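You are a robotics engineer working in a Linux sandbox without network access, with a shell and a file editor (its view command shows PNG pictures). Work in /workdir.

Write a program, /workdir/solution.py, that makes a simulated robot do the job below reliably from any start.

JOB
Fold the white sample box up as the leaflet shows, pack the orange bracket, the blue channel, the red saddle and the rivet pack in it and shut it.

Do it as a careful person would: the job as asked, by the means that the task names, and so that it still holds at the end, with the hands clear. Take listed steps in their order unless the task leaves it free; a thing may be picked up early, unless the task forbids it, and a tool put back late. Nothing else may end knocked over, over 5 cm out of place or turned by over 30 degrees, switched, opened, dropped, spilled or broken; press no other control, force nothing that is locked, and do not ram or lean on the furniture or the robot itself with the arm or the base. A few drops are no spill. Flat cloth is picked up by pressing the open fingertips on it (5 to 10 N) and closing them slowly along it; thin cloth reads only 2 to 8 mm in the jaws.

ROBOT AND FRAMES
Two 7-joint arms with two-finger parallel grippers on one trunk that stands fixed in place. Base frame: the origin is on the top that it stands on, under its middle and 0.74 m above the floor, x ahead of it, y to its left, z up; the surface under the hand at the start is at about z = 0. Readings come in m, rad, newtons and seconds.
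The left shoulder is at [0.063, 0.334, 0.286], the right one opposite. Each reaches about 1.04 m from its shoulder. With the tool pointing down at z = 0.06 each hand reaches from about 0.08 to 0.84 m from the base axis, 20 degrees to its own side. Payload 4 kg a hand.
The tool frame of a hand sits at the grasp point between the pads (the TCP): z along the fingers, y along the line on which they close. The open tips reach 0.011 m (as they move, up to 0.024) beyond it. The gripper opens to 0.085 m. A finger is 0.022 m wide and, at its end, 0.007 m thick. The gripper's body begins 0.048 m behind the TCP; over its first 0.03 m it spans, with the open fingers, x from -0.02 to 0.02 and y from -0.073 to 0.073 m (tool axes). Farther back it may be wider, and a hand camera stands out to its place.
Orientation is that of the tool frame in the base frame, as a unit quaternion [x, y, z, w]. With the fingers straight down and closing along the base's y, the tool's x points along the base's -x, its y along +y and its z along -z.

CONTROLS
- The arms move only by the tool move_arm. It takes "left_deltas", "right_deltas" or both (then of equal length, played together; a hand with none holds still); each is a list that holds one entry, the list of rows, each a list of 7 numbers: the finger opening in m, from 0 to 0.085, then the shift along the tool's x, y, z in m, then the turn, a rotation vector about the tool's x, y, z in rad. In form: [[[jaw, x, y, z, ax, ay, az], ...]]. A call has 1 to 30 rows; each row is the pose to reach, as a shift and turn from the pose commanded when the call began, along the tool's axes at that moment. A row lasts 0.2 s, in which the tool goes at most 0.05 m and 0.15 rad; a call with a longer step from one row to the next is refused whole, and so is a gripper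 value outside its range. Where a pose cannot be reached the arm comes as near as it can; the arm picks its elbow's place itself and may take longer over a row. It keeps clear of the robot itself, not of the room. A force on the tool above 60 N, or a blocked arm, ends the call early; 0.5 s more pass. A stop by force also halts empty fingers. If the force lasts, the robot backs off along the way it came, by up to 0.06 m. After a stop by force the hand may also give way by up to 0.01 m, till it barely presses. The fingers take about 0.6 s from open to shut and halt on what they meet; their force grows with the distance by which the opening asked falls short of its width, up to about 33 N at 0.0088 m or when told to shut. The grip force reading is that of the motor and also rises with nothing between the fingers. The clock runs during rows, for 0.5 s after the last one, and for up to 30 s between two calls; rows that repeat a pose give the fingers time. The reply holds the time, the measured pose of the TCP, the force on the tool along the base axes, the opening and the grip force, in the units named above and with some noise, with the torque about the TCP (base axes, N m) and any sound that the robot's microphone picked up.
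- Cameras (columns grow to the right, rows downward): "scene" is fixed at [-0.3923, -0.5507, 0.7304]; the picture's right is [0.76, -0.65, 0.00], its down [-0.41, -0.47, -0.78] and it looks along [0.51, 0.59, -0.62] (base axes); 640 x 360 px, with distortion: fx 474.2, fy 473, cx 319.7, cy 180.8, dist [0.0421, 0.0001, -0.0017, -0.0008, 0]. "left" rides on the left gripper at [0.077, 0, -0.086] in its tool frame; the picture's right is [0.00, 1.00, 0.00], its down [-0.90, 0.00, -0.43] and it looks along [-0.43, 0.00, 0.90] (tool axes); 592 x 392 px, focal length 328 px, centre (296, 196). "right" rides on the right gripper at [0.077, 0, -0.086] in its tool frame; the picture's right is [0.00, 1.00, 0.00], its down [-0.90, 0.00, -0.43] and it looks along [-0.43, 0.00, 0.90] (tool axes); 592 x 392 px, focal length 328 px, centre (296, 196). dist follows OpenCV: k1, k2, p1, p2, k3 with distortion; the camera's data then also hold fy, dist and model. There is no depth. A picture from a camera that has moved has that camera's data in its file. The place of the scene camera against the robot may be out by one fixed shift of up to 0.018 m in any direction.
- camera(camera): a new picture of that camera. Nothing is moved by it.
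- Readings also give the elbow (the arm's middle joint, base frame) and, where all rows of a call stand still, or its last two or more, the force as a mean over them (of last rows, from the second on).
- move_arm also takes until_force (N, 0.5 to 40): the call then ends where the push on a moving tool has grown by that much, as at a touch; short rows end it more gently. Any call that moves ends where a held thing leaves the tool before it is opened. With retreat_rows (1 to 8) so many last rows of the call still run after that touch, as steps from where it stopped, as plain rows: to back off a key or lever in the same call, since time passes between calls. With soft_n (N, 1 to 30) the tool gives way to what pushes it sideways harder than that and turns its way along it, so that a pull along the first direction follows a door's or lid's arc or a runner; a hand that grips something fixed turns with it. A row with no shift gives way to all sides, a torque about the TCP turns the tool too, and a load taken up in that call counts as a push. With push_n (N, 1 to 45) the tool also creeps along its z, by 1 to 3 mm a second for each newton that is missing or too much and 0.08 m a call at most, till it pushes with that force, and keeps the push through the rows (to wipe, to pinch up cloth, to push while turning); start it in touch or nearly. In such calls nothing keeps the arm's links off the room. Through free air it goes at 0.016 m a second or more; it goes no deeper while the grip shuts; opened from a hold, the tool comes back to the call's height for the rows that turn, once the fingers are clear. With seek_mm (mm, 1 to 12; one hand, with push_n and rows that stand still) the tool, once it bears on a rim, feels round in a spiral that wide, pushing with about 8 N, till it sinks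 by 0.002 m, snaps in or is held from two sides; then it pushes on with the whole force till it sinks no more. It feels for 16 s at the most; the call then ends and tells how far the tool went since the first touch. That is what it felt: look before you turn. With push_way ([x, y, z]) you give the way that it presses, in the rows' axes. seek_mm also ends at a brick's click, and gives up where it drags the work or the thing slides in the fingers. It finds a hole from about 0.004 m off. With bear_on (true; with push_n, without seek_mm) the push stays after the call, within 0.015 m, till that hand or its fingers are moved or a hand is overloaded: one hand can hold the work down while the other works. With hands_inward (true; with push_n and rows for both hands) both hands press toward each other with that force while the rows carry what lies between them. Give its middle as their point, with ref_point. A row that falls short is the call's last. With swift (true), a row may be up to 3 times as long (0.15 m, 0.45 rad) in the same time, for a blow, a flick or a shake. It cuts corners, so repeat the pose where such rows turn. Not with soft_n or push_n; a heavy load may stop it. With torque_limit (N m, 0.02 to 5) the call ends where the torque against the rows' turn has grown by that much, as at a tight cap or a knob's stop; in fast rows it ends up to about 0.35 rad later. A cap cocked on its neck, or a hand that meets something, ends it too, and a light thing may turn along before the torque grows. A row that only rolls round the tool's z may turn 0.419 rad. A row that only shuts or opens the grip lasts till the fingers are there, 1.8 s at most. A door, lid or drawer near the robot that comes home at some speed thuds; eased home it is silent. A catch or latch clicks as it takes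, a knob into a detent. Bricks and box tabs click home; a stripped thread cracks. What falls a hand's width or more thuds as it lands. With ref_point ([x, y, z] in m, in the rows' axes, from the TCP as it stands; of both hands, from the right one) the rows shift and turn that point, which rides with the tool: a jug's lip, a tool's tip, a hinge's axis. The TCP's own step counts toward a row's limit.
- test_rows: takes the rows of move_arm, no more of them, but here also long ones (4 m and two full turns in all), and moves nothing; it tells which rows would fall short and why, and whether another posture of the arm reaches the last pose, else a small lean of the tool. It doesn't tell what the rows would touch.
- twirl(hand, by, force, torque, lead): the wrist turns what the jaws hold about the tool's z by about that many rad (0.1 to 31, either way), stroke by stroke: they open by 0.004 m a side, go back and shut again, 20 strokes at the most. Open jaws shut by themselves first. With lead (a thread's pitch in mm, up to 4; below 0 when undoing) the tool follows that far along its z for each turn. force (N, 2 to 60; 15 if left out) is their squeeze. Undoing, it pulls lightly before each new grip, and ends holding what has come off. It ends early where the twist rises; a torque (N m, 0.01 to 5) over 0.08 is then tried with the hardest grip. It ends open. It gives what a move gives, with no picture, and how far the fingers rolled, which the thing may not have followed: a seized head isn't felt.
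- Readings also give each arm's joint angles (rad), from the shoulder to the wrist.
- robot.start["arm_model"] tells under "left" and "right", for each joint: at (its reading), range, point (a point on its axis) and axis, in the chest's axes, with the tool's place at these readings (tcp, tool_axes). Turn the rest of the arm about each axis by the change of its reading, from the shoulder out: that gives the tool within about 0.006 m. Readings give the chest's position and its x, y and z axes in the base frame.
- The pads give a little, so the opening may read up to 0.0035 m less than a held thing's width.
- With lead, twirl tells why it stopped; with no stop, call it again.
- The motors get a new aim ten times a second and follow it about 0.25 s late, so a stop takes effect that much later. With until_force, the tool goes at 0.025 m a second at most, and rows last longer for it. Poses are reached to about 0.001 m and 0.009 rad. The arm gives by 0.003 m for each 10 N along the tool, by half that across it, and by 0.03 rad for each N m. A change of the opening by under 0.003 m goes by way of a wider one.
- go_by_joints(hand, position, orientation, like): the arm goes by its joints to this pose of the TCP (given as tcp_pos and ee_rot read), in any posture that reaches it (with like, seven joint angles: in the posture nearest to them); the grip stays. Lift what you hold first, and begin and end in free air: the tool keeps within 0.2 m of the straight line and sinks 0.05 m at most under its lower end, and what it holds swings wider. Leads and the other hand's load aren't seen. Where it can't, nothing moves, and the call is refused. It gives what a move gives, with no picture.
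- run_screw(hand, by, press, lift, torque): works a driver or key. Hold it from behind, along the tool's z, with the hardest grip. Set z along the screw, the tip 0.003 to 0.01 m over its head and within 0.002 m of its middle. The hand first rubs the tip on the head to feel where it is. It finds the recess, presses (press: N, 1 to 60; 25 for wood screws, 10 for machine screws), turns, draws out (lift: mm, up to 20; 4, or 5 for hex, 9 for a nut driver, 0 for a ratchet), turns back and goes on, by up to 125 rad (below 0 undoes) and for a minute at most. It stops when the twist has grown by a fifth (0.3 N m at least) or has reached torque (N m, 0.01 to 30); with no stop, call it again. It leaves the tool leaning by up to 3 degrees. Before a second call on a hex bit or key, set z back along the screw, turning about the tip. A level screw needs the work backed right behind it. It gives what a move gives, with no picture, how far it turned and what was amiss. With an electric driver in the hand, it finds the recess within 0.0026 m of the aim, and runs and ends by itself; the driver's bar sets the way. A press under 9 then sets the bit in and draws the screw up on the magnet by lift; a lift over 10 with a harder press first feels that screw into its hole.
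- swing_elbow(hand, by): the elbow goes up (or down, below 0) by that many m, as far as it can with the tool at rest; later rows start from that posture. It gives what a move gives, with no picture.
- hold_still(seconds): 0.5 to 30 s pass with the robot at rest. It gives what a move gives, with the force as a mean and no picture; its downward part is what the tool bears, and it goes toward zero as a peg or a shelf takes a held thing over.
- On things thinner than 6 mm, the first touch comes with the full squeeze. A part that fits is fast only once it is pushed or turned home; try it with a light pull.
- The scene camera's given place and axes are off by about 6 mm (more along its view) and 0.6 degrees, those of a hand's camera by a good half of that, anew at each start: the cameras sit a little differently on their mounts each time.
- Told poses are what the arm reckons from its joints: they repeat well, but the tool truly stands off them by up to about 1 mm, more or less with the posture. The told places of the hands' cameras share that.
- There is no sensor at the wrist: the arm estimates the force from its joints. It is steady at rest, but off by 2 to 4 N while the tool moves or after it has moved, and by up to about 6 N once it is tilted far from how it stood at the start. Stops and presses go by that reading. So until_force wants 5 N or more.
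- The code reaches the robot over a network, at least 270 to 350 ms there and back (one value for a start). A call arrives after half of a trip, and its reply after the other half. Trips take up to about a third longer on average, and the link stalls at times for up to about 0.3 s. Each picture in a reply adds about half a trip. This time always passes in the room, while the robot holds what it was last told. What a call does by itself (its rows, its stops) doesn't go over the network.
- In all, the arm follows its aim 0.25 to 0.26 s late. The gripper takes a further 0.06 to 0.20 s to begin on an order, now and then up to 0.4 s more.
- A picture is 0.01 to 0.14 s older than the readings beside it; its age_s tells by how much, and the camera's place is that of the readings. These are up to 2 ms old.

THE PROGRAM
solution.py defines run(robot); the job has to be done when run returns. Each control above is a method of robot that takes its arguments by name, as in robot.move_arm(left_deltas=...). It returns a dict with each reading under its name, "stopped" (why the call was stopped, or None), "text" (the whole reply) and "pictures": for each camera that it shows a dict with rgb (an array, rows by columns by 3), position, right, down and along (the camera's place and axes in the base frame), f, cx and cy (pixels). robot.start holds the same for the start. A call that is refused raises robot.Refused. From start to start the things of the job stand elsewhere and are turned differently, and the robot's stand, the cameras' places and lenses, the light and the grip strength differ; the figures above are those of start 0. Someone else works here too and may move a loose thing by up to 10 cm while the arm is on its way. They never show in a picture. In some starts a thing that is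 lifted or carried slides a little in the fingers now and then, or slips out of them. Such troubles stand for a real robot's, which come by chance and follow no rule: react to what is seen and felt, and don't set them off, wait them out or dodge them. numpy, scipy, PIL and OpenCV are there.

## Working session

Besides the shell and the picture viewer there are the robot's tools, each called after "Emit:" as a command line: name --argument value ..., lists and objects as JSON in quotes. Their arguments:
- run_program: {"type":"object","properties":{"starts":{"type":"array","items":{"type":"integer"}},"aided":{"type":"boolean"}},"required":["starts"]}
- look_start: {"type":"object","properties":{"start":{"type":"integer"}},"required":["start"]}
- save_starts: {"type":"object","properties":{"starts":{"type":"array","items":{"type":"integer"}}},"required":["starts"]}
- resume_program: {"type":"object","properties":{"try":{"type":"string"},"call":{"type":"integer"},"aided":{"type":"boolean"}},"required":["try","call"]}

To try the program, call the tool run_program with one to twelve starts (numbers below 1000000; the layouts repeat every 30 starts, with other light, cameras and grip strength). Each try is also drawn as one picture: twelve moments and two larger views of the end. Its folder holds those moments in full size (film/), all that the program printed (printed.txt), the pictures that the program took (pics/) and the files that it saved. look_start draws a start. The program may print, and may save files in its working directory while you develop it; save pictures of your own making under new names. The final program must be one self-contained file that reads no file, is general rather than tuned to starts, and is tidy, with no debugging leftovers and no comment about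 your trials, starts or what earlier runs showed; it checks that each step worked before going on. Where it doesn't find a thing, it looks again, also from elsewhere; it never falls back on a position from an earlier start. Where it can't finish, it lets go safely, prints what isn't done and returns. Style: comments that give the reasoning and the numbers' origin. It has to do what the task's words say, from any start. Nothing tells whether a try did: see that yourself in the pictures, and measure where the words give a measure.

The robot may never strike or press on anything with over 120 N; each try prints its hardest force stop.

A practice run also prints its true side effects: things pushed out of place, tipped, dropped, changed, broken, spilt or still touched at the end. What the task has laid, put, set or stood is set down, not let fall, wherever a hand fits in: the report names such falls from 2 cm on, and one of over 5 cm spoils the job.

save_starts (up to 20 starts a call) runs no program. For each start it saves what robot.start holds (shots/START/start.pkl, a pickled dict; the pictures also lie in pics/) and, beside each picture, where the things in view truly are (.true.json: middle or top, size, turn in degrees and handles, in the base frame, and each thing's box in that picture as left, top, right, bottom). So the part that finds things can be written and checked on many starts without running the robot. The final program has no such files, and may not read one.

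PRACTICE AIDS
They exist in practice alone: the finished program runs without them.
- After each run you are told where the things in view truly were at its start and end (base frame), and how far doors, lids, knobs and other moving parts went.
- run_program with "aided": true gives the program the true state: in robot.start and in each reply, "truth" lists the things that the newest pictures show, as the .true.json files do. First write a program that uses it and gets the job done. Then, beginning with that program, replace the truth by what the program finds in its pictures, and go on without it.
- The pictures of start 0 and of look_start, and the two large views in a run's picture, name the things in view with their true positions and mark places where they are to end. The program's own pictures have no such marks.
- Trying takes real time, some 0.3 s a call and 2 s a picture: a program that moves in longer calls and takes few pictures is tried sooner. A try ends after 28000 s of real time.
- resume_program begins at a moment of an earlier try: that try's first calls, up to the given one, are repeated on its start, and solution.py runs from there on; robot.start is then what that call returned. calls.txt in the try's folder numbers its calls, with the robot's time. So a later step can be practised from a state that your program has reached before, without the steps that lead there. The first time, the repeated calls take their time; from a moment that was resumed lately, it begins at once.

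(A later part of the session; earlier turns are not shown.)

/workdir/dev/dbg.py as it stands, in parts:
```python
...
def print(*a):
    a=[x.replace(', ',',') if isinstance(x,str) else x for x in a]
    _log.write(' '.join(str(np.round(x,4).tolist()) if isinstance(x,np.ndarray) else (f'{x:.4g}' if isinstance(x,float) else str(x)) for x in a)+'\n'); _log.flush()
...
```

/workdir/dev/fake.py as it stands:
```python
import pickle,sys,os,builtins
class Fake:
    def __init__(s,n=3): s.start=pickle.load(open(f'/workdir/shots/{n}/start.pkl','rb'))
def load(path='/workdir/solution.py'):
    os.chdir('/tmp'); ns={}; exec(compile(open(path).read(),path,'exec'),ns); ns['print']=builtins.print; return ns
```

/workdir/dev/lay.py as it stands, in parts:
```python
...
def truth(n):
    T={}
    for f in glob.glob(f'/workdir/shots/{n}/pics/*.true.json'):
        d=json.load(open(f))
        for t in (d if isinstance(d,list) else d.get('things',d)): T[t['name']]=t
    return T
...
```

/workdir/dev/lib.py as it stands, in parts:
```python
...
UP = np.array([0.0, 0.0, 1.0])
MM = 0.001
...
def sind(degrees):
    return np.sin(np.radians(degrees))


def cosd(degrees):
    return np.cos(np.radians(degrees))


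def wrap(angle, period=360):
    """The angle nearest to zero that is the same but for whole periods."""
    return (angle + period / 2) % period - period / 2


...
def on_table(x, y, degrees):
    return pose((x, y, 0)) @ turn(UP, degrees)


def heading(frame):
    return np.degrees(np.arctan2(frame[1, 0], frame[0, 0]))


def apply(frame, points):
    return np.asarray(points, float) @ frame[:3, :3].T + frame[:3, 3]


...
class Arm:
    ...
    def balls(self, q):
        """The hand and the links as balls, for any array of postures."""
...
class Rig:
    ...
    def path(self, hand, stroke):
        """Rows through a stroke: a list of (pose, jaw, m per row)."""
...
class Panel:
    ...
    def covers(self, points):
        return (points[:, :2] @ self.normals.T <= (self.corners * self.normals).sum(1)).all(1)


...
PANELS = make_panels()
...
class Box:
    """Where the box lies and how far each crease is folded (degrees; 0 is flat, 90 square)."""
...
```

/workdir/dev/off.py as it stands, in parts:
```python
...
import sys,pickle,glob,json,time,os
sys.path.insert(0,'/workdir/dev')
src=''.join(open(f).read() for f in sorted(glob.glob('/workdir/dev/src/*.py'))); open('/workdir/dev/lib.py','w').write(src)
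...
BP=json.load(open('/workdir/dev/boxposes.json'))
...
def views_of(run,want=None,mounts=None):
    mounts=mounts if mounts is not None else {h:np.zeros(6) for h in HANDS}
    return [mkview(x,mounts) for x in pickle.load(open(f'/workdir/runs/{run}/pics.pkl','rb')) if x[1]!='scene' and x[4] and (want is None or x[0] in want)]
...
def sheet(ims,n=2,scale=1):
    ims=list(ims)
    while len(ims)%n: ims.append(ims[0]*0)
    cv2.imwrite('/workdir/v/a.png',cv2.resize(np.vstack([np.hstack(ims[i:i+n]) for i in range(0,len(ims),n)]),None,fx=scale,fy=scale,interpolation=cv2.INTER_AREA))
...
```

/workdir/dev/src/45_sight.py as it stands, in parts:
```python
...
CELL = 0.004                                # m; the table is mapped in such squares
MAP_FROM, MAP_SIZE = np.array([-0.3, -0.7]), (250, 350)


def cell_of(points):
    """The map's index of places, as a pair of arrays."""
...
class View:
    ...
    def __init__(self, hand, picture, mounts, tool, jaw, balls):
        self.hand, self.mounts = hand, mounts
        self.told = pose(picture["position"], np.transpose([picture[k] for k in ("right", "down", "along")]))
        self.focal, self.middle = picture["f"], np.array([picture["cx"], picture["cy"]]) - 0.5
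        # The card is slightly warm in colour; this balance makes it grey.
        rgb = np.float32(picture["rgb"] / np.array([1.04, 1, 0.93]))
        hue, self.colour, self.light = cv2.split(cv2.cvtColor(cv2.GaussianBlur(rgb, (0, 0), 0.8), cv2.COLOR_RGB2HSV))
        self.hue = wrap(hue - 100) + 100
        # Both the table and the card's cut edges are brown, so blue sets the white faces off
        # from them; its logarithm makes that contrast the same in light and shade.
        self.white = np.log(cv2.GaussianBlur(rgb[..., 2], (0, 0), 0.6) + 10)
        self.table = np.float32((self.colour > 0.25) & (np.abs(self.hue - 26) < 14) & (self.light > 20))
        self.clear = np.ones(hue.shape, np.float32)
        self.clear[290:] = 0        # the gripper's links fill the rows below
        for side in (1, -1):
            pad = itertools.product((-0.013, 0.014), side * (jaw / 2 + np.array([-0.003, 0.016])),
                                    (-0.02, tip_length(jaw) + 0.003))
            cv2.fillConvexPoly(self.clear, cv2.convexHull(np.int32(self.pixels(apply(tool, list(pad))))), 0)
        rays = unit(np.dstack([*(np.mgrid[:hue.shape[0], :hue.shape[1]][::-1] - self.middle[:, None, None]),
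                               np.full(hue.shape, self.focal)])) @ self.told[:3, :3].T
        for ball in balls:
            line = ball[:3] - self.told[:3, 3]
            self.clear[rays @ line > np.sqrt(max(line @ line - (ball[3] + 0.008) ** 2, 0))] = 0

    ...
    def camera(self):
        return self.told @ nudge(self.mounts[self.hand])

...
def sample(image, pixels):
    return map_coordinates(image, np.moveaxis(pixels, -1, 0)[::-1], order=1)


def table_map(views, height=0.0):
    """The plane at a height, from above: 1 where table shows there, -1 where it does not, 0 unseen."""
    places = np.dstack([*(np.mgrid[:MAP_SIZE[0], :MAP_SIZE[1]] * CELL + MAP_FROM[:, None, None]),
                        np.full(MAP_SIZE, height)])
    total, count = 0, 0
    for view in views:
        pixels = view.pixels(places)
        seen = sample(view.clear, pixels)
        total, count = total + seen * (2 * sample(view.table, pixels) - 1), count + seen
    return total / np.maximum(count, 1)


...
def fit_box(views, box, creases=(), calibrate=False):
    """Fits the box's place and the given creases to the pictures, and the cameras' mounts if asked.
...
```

View /workdir/v/a.png

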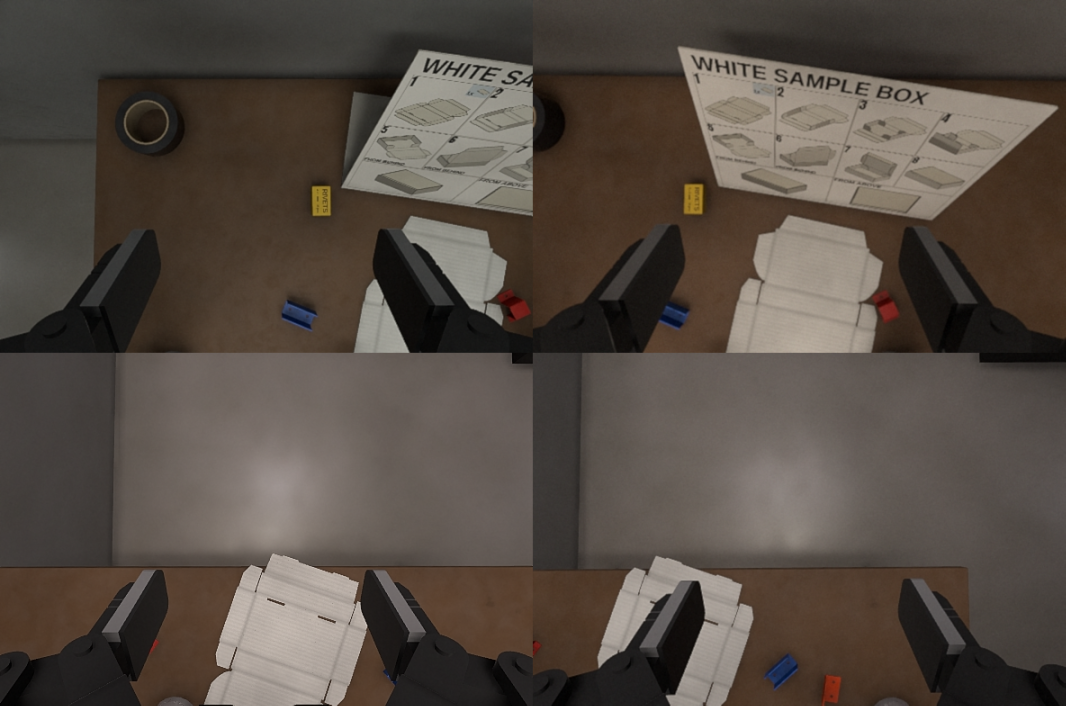

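```bash
cd /workdir && python3 - <<'E'
p='dev/src/45_sight.py'; s=open(p).read()
s=s.replace('''MAP_FROM, MAP_SIZE = np.array([-0.3, -0.7]), (250, 350)
''','''MAP_FROM, MAP_SIZE = np.array([-0.3, -0.7]), (250, 350)
MAP = np.dstack([*(np.mgrid[:MAP_SIZE[0], :MAP_SIZE[1]] * CELL + MAP_FROM[:, None, None]), np.zeros(MAP_SIZE)])
VIVID = 0.56                                # saturation; the table has up to 0.52, the parts 0.64 and more
''')
s=s.replace('''        self.table = np.float32((self.colour > 0.25) & (np.abs(self.hue - 26) < 14) & (self.light > 20))''','''        self.table = np.float32((self.colour > 0.22) & (self.colour < 0.62) & (np.abs(self.hue - 26) < 14))''')
s=s.replace("hue, self.colour, self.light =","hue, self.colour, _ =")
s=s.replace('''    places = np.dstack([*(np.mgrid[:MAP_SIZE[0], :MAP_SIZE[1]] * CELL + MAP_FROM[:, None, None]),
                        np.full(MAP_SIZE, height)])
''','').replace("pixels = view.pixels(places)\n        seen","pixels = view.pixels(MAP + UP * height)\n        seen")
open(p,'w').write(s)
E
cat > dev/src/47_parts.py <<'E'
# ---------------------------------------------------------------- the parts and the table

def block(x, y, z):
    return list(itertools.product(x, y, z))


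class Part:
    """A part in its own frame: origin on the table under its middle, x along its length."""

    def __init__(self, hues, corners, grips, slot):
        self.hues = hues                        # the range of its median hue, in degrees
        self.corners = MM * np.array(corners)   # their convex hull is its outline
        self.grips = grips                      # the closing direction (degrees), middle (y) and width (mm)
        self.slot = slot * MM                   # its place across the box
        far = np.abs(self.corners).max(0) - 0.005
        self.balls = np.array([[*p, 0.005] for p in block(
            np.linspace(-far[0], far[0], 7), np.linspace(-far[1], far[1], 4), (0.008, far[2]))])


# In the order of packing: the channel can only be taken by its long sides, so it goes in while
# there is room beside it. The slots leave 10 mm between the parts, and keep red and orange apart.
PARTS = {
    "blue channel": Part((205, 240), block((-30, 30), (-15, 15), (0, 24)), [(90, 0, 30)], -23),
    "orange bracket": Part((6.7, 21), block((-25, 25), (-16, 16), (0, 2.5)) + block((-25, 25), (13.5, 16), (28,)),
                           [(0, 8, 50), (90, 14.7, 2.5)], 62),
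    "rivet pack": Part((36, 56), block((-27.5, 27.5), (-17, 17), (0, 24)), [(0, 0, 55), (90, 0, 34)], 19),
    "red saddle": Part((-8, 6.7), block((-28, 28), (-15, 15), (0, 2.5)) + block((-13.5, 13.5), (-15, 15), (24,)),
                       [(0, 0, 27), (90, 0, 30)], -63)}

COMPASS = np.transpose([cosd(np.arange(24) * 15), sind(np.arange(24) * 15)])


def blobs(view, part):
    """The patches of a part's colour and size: each one's rough place, and its extent all round.

    An extent counts for little where the robot or the picture's border may have cut it short.
    """
    low, high = part.hues
    mask = (view.colour > (0.4 if low > 180 else VIVID)) & (view.hue > low - 6) & (view.hue < high + 6)
    count, labels, stats, middles = cv2.connectedComponentsWithStats(
        cv2.morphologyEx(np.uint8(mask), cv2.MORPH_OPEN, np.ones((3, 3))))
    for k in range(1, count):
        place = view.place(middles[k], 0.012)
        scale = (place - view.camera[:3, 3]) @ view.camera[:3, 2] / view.focal
        if stats[k, cv2.CC_STAT_AREA] > 80 and 0.018 < scale * np.sqrt(stats[k, cv2.CC_STAT_AREA]) < 0.07 \
                and low < np.median(view.hue[labels == k]) <= high:
            pixels = np.argwhere(labels == k)[:, ::-1]
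            ends = pixels[(pixels @ COMPASS.T).argmax(0)]
            yield view, place, (ends * COMPASS).sum(1) + 0.7, 0.1 + 0.9 * sample(view.clear, ends + 3 * COMPASS)


def find_part(views, name):
    """The frame at which a part's outline agrees with the pictures, or None."""
    part = PARTS[name]
    patches = [patch for view in views for patch in blobs(view, part)]
    groups = [[p for p in patches if np.linalg.norm(p[1] - patch[1]) < 0.03] for patch in patches]
    for group in sorted(groups, key=lambda group: -sum(p[3].sum() for p in group))[:8]:
        def misses(x):
            corners = apply(on_table(x[0] * MM, x[1] * MM, x[2]), part.corners)
            return np.concatenate([((view.pixels(corners) @ COMPASS.T).max(0) - extent) * weight
                                   for view, _, extent, weight in group])

        fit = min((least_squares(misses, [*group[0][1][:2] / MM, degrees], loss="soft_l1", max_nfev=20)
                   for degrees in range(20, 360, 60)), key=lambda fit: fit.cost)
        counts = np.concatenate([p[3] for p in group]) > 0.9
        if counts.sum() >= 20 and np.median(np.abs(fit.fun[counts])) < 2.5:
            return on_table(fit.x[0] * MM, fit.x[1] * MM, fit.x[2])
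    return None


def moved(frame, balls):
    return np.column_stack([apply(frame, balls[:, :3]), balls[:, 3]])


def distances(mask):
    """For each cell of the map, how far it is to the nearest marked one."""
    return cv2.distanceTransform(np.uint8(~mask), cv2.DIST_L2, 5) * CELL


class Ground:
    """Where the table is bare, and what stands on it besides the things of the job."""

    def __init__(self, views, box, parts):
        table = table_map(views)
        flat = apply(np.linalg.inv(box.frame), MAP.reshape(-1, 3))
        ours = distances(np.any([p.covers(flat) for p in PANELS.values()], 0).reshape(MAP_SIZE)) < 0.01
        for frame in parts:
            ours |= np.linalg.norm(MAP - frame[:3, 3], axis=2) < 0.05
        top = np.zeros(MAP_SIZE, np.uint8)
        seen = cv2.erode(np.uint8(table > 0.5), np.ones((7, 7)))
        cv2.fillConvexPoly(top, cv2.convexHull(np.argwhere(seen)[:, ::-1]), 1)
        strange = cv2.morphologyEx(np.uint8((table < -0.9) & ~ours) * top, cv2.MORPH_OPEN, np.ones((5, 5))) > 0
        self.free = distances(strange)
        self.bare = distances(cv2.medianBlur(np.uint8((table < 0.2) & ~ours | (top == 0)), 5) > 0)
        # Anything strange is taken to be shaped like the leaflet, a board that leans away from the
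        # robot at 54 degrees and is 0.27 m high. It may also stand unseen behind the mast: one
        # huge ball keeps the arms in front of that slope.
        self.balls = [[-0.06 - 5 * sind(54), 0, -5 * cosd(54), 5]]
        for column, marks in zip(MAP.transpose(1, 0, 2)[::7], (strange & (MAP[..., 0] > 0)).T[::7]):
            for x, y, _ in column[marks][:50:7]:
                self.balls.append([x, y, min((x - column[marks][0, 0]) * 1.38, 0.27) - 0.02, 0.02])


E
cat > v/pt.py <<'E'
import sys; sys.path.insert(0,'/workdir/dev')
from off import *
from lay import truth
rows=[]
for r,n in [('057',n) for n in (0,2,4,6,9,12,15,18,21,28)]+[('058',16),('058',24)]:
    V=views_of(f'{r}_start{n}'); b=BP[str(n)]; box,s=fit_box(V,Box(on_table(b[0],b[1],np.degrees(b[2]))),calibrate=r=='058')
    T=truth(n)
    for v in V: T.update(v.truth)
    out=[];Fs=[]; t0=time.time()
    for name in PARTS:
        F=find_part(V,name); t=T.get(name)
        if F is None: out.append('NONE'); continue
        Fs.append(F)
        out.append(f"{((F[:2,3]-t['centre'][:2])*1000).round().astype(int).tolist()} {wrap(heading(F)-t['yaw']-90*('red' in name),360 if 'or' in name else 180):.0f}" if t else '?')
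    print(n,round(s,2),out,round(time.time()-t0,1))
    if r=='057':
        G=Ground(V,box,Fs); im=np.uint8(np.dstack([(G.bare>0)*120+(G.bare>0.04)*120]*2+[(G.free==0)*255]))
        im=np.ascontiguousarray(im[::-1,::-1]); cv2.putText(im,f'{n} {len(G.balls)}',(5,20),0,.6,(0,200,0),2); rows.append(im)
sheet(rows,4,0.8)
E
python3 v/pt.py
```

```text
0 0.67 ['[1, 2] 1', '[2, 3] 1', '[1, 1] -2', '[0, -2] 1'] 0.2
2 0.68 ['[4, 1] 0', '[2, 1] 2', '[3, 2] -0', '[-2, -6] -1'] 0.2
4 0.74 ['NONE', 'NONE', '[4, 0] -11', '[-10, 0] 1'] 0.5
6 0.56 ['[-3, -2] -0', '[-1, 2] 1', '[-1, -3] -0', '[0, 1] 1'] 0.2
9 0.47 ['[1, 1] -3', '[1, 2] -3', '[-1, 0] 3', '[3, -1] -0'] 0.2
12 0.78 ['[0, -1] 2', '[-1, -2] 1', '[-3, -3] -3', '[-4, 0] 1'] 0.2
15 0.81 ['[0, 0] 2', '[1, 0] -1', '[0, 1] -1', '[3, -2] 0'] 0.2
18 0.63 ['[1, 1] -0', '[2, 2] 2', '[-3, 5] -2', '[-3, -2] 1'] 0.2
21 0.8 ['[0, -3] 0', '[0, -1] 0', '[-3, -1] 0', '[1, -2] 1'] 0.2
28 0.82 ['[-1, -1] -1', '[-2, -2] 1', '[-4, -3] -1', '[0, 1] -1'] 0.2
16 0.98 ['[0, -2] 1', 'NONE', '[0, -1] -0', '[0, -1] -0'] 0.3
24 0.97 ['[5, 3] -23', '[-1, -1] 0', '[0, -1] -1', '[-1, 1] -1'] 0.3
```

View /workdir/v/a.png

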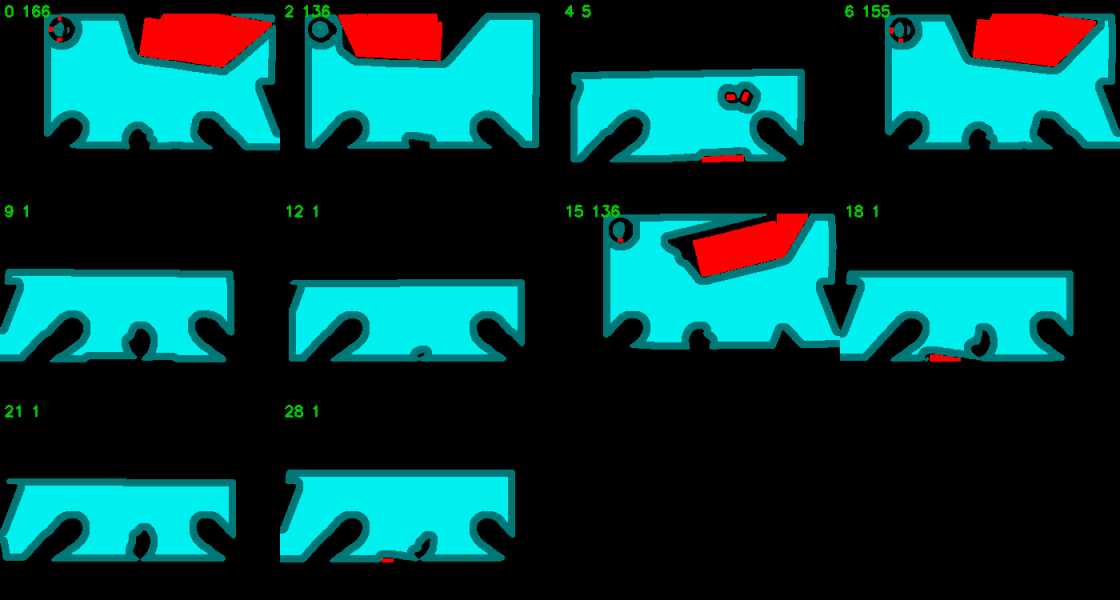

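```bash
cd /workdir && python3 - <<'E'
p='dev/src/47_parts.py'; s=open(p).read()
s=s.replace('''            yield view, place, (ends * COMPASS).sum(1) + 0.7, 0.1 + 0.9 * sample(view.clear, ends + 3 * COMPASS)''','''            yield view, place, (ends * COMPASS).sum(1) + 0.7, sample(view.clear, ends[:, None] + 3 * COMPASS).min(1) > 0.9''')
s=s.replace("An extent counts for little where","An extent does not count where")
s=s.replace('''((view.pixels(corners) @ COMPASS.T).max(0) - extent) * weight
                                   for view, _, extent, weight in group])''','''((view.pixels(corners) @ COMPASS.T).max(0) - extent)[counts]
                                   for view, _, extent, counts in group])''')
s=s.replace('''    for group in sorted(groups, key=lambda group: -sum(p[3].sum() for p in group))[:8]:
''','''    groups = [(sum(p[3].sum() for p in group), group) for group in groups]
    for _, group in sorted((g for g in groups if g[0] >= 20), key=lambda g: -g[0]):
''')
s=s.replace('''        counts = np.concatenate([p[3] for p in group]) > 0.9
        if counts.sum() >= 20 and np.median(np.abs(fit.fun[counts])) < 2.5:''','''        if np.median(np.abs(fit.fun)) < 4:''')
open(p,'w').write(s)
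E
python3 v/pt.py
```

```text
0 0.67 ['[1, 2] 1', '[2, 3] 2', '[2, 2] 4', '[0, -2] 1'] 0.2
2 0.68 ['[4, 2] 0', '[2, 1] 2', '[3, 2] -0', '[-2, -6] -1'] 0.1
4 0.74 ['[-1, -2] 8', '[-2, 0] 4', '[4, 0] -11', '[-10, 0] 2'] 0.2
6 0.56 ['[-3, -2] -0', '[-1, 2] 1', '[-1, -3] -1', '[0, 1] 1'] 0.2
9 0.47 ['[1, 1] -3', '[1, 2] -3', '[-2, 0] 3', '[3, -1] -0'] 0.2
12 0.78 ['[0, -1] 2', '[-1, -2] 1', '[-3, -3] -3', '[-4, 1] 1'] 0.2
15 0.81 ['[0, 0] 2', '[1, 0] -1', '[0, 1] -1', '[3, -2] -0'] 0.2
18 0.63 ['[1, 1] -0', '[2, 2] 2', '[-4, 6] -3', '[-3, -2] 1'] 0.2
21 0.8 ['[0, -3] 0', '[0, -1] 0', '[-4, -2] -1', '[1, -2] 1'] 0.2
28 0.82 ['[-1, -1] -1', '[-2, -2] 1', '[-4, -3] -1', '[0, 1] -1'] 0.2
16 0.98 ['[0, -2] 1', 'NONE', '[0, -1] 1', '[0, -1] -0'] 0.2
24 0.97 ['[-1, -1] 2', '[-1, -1] 1', '[0, -1] -1', '[-1, 1] -0'] 0.3
```

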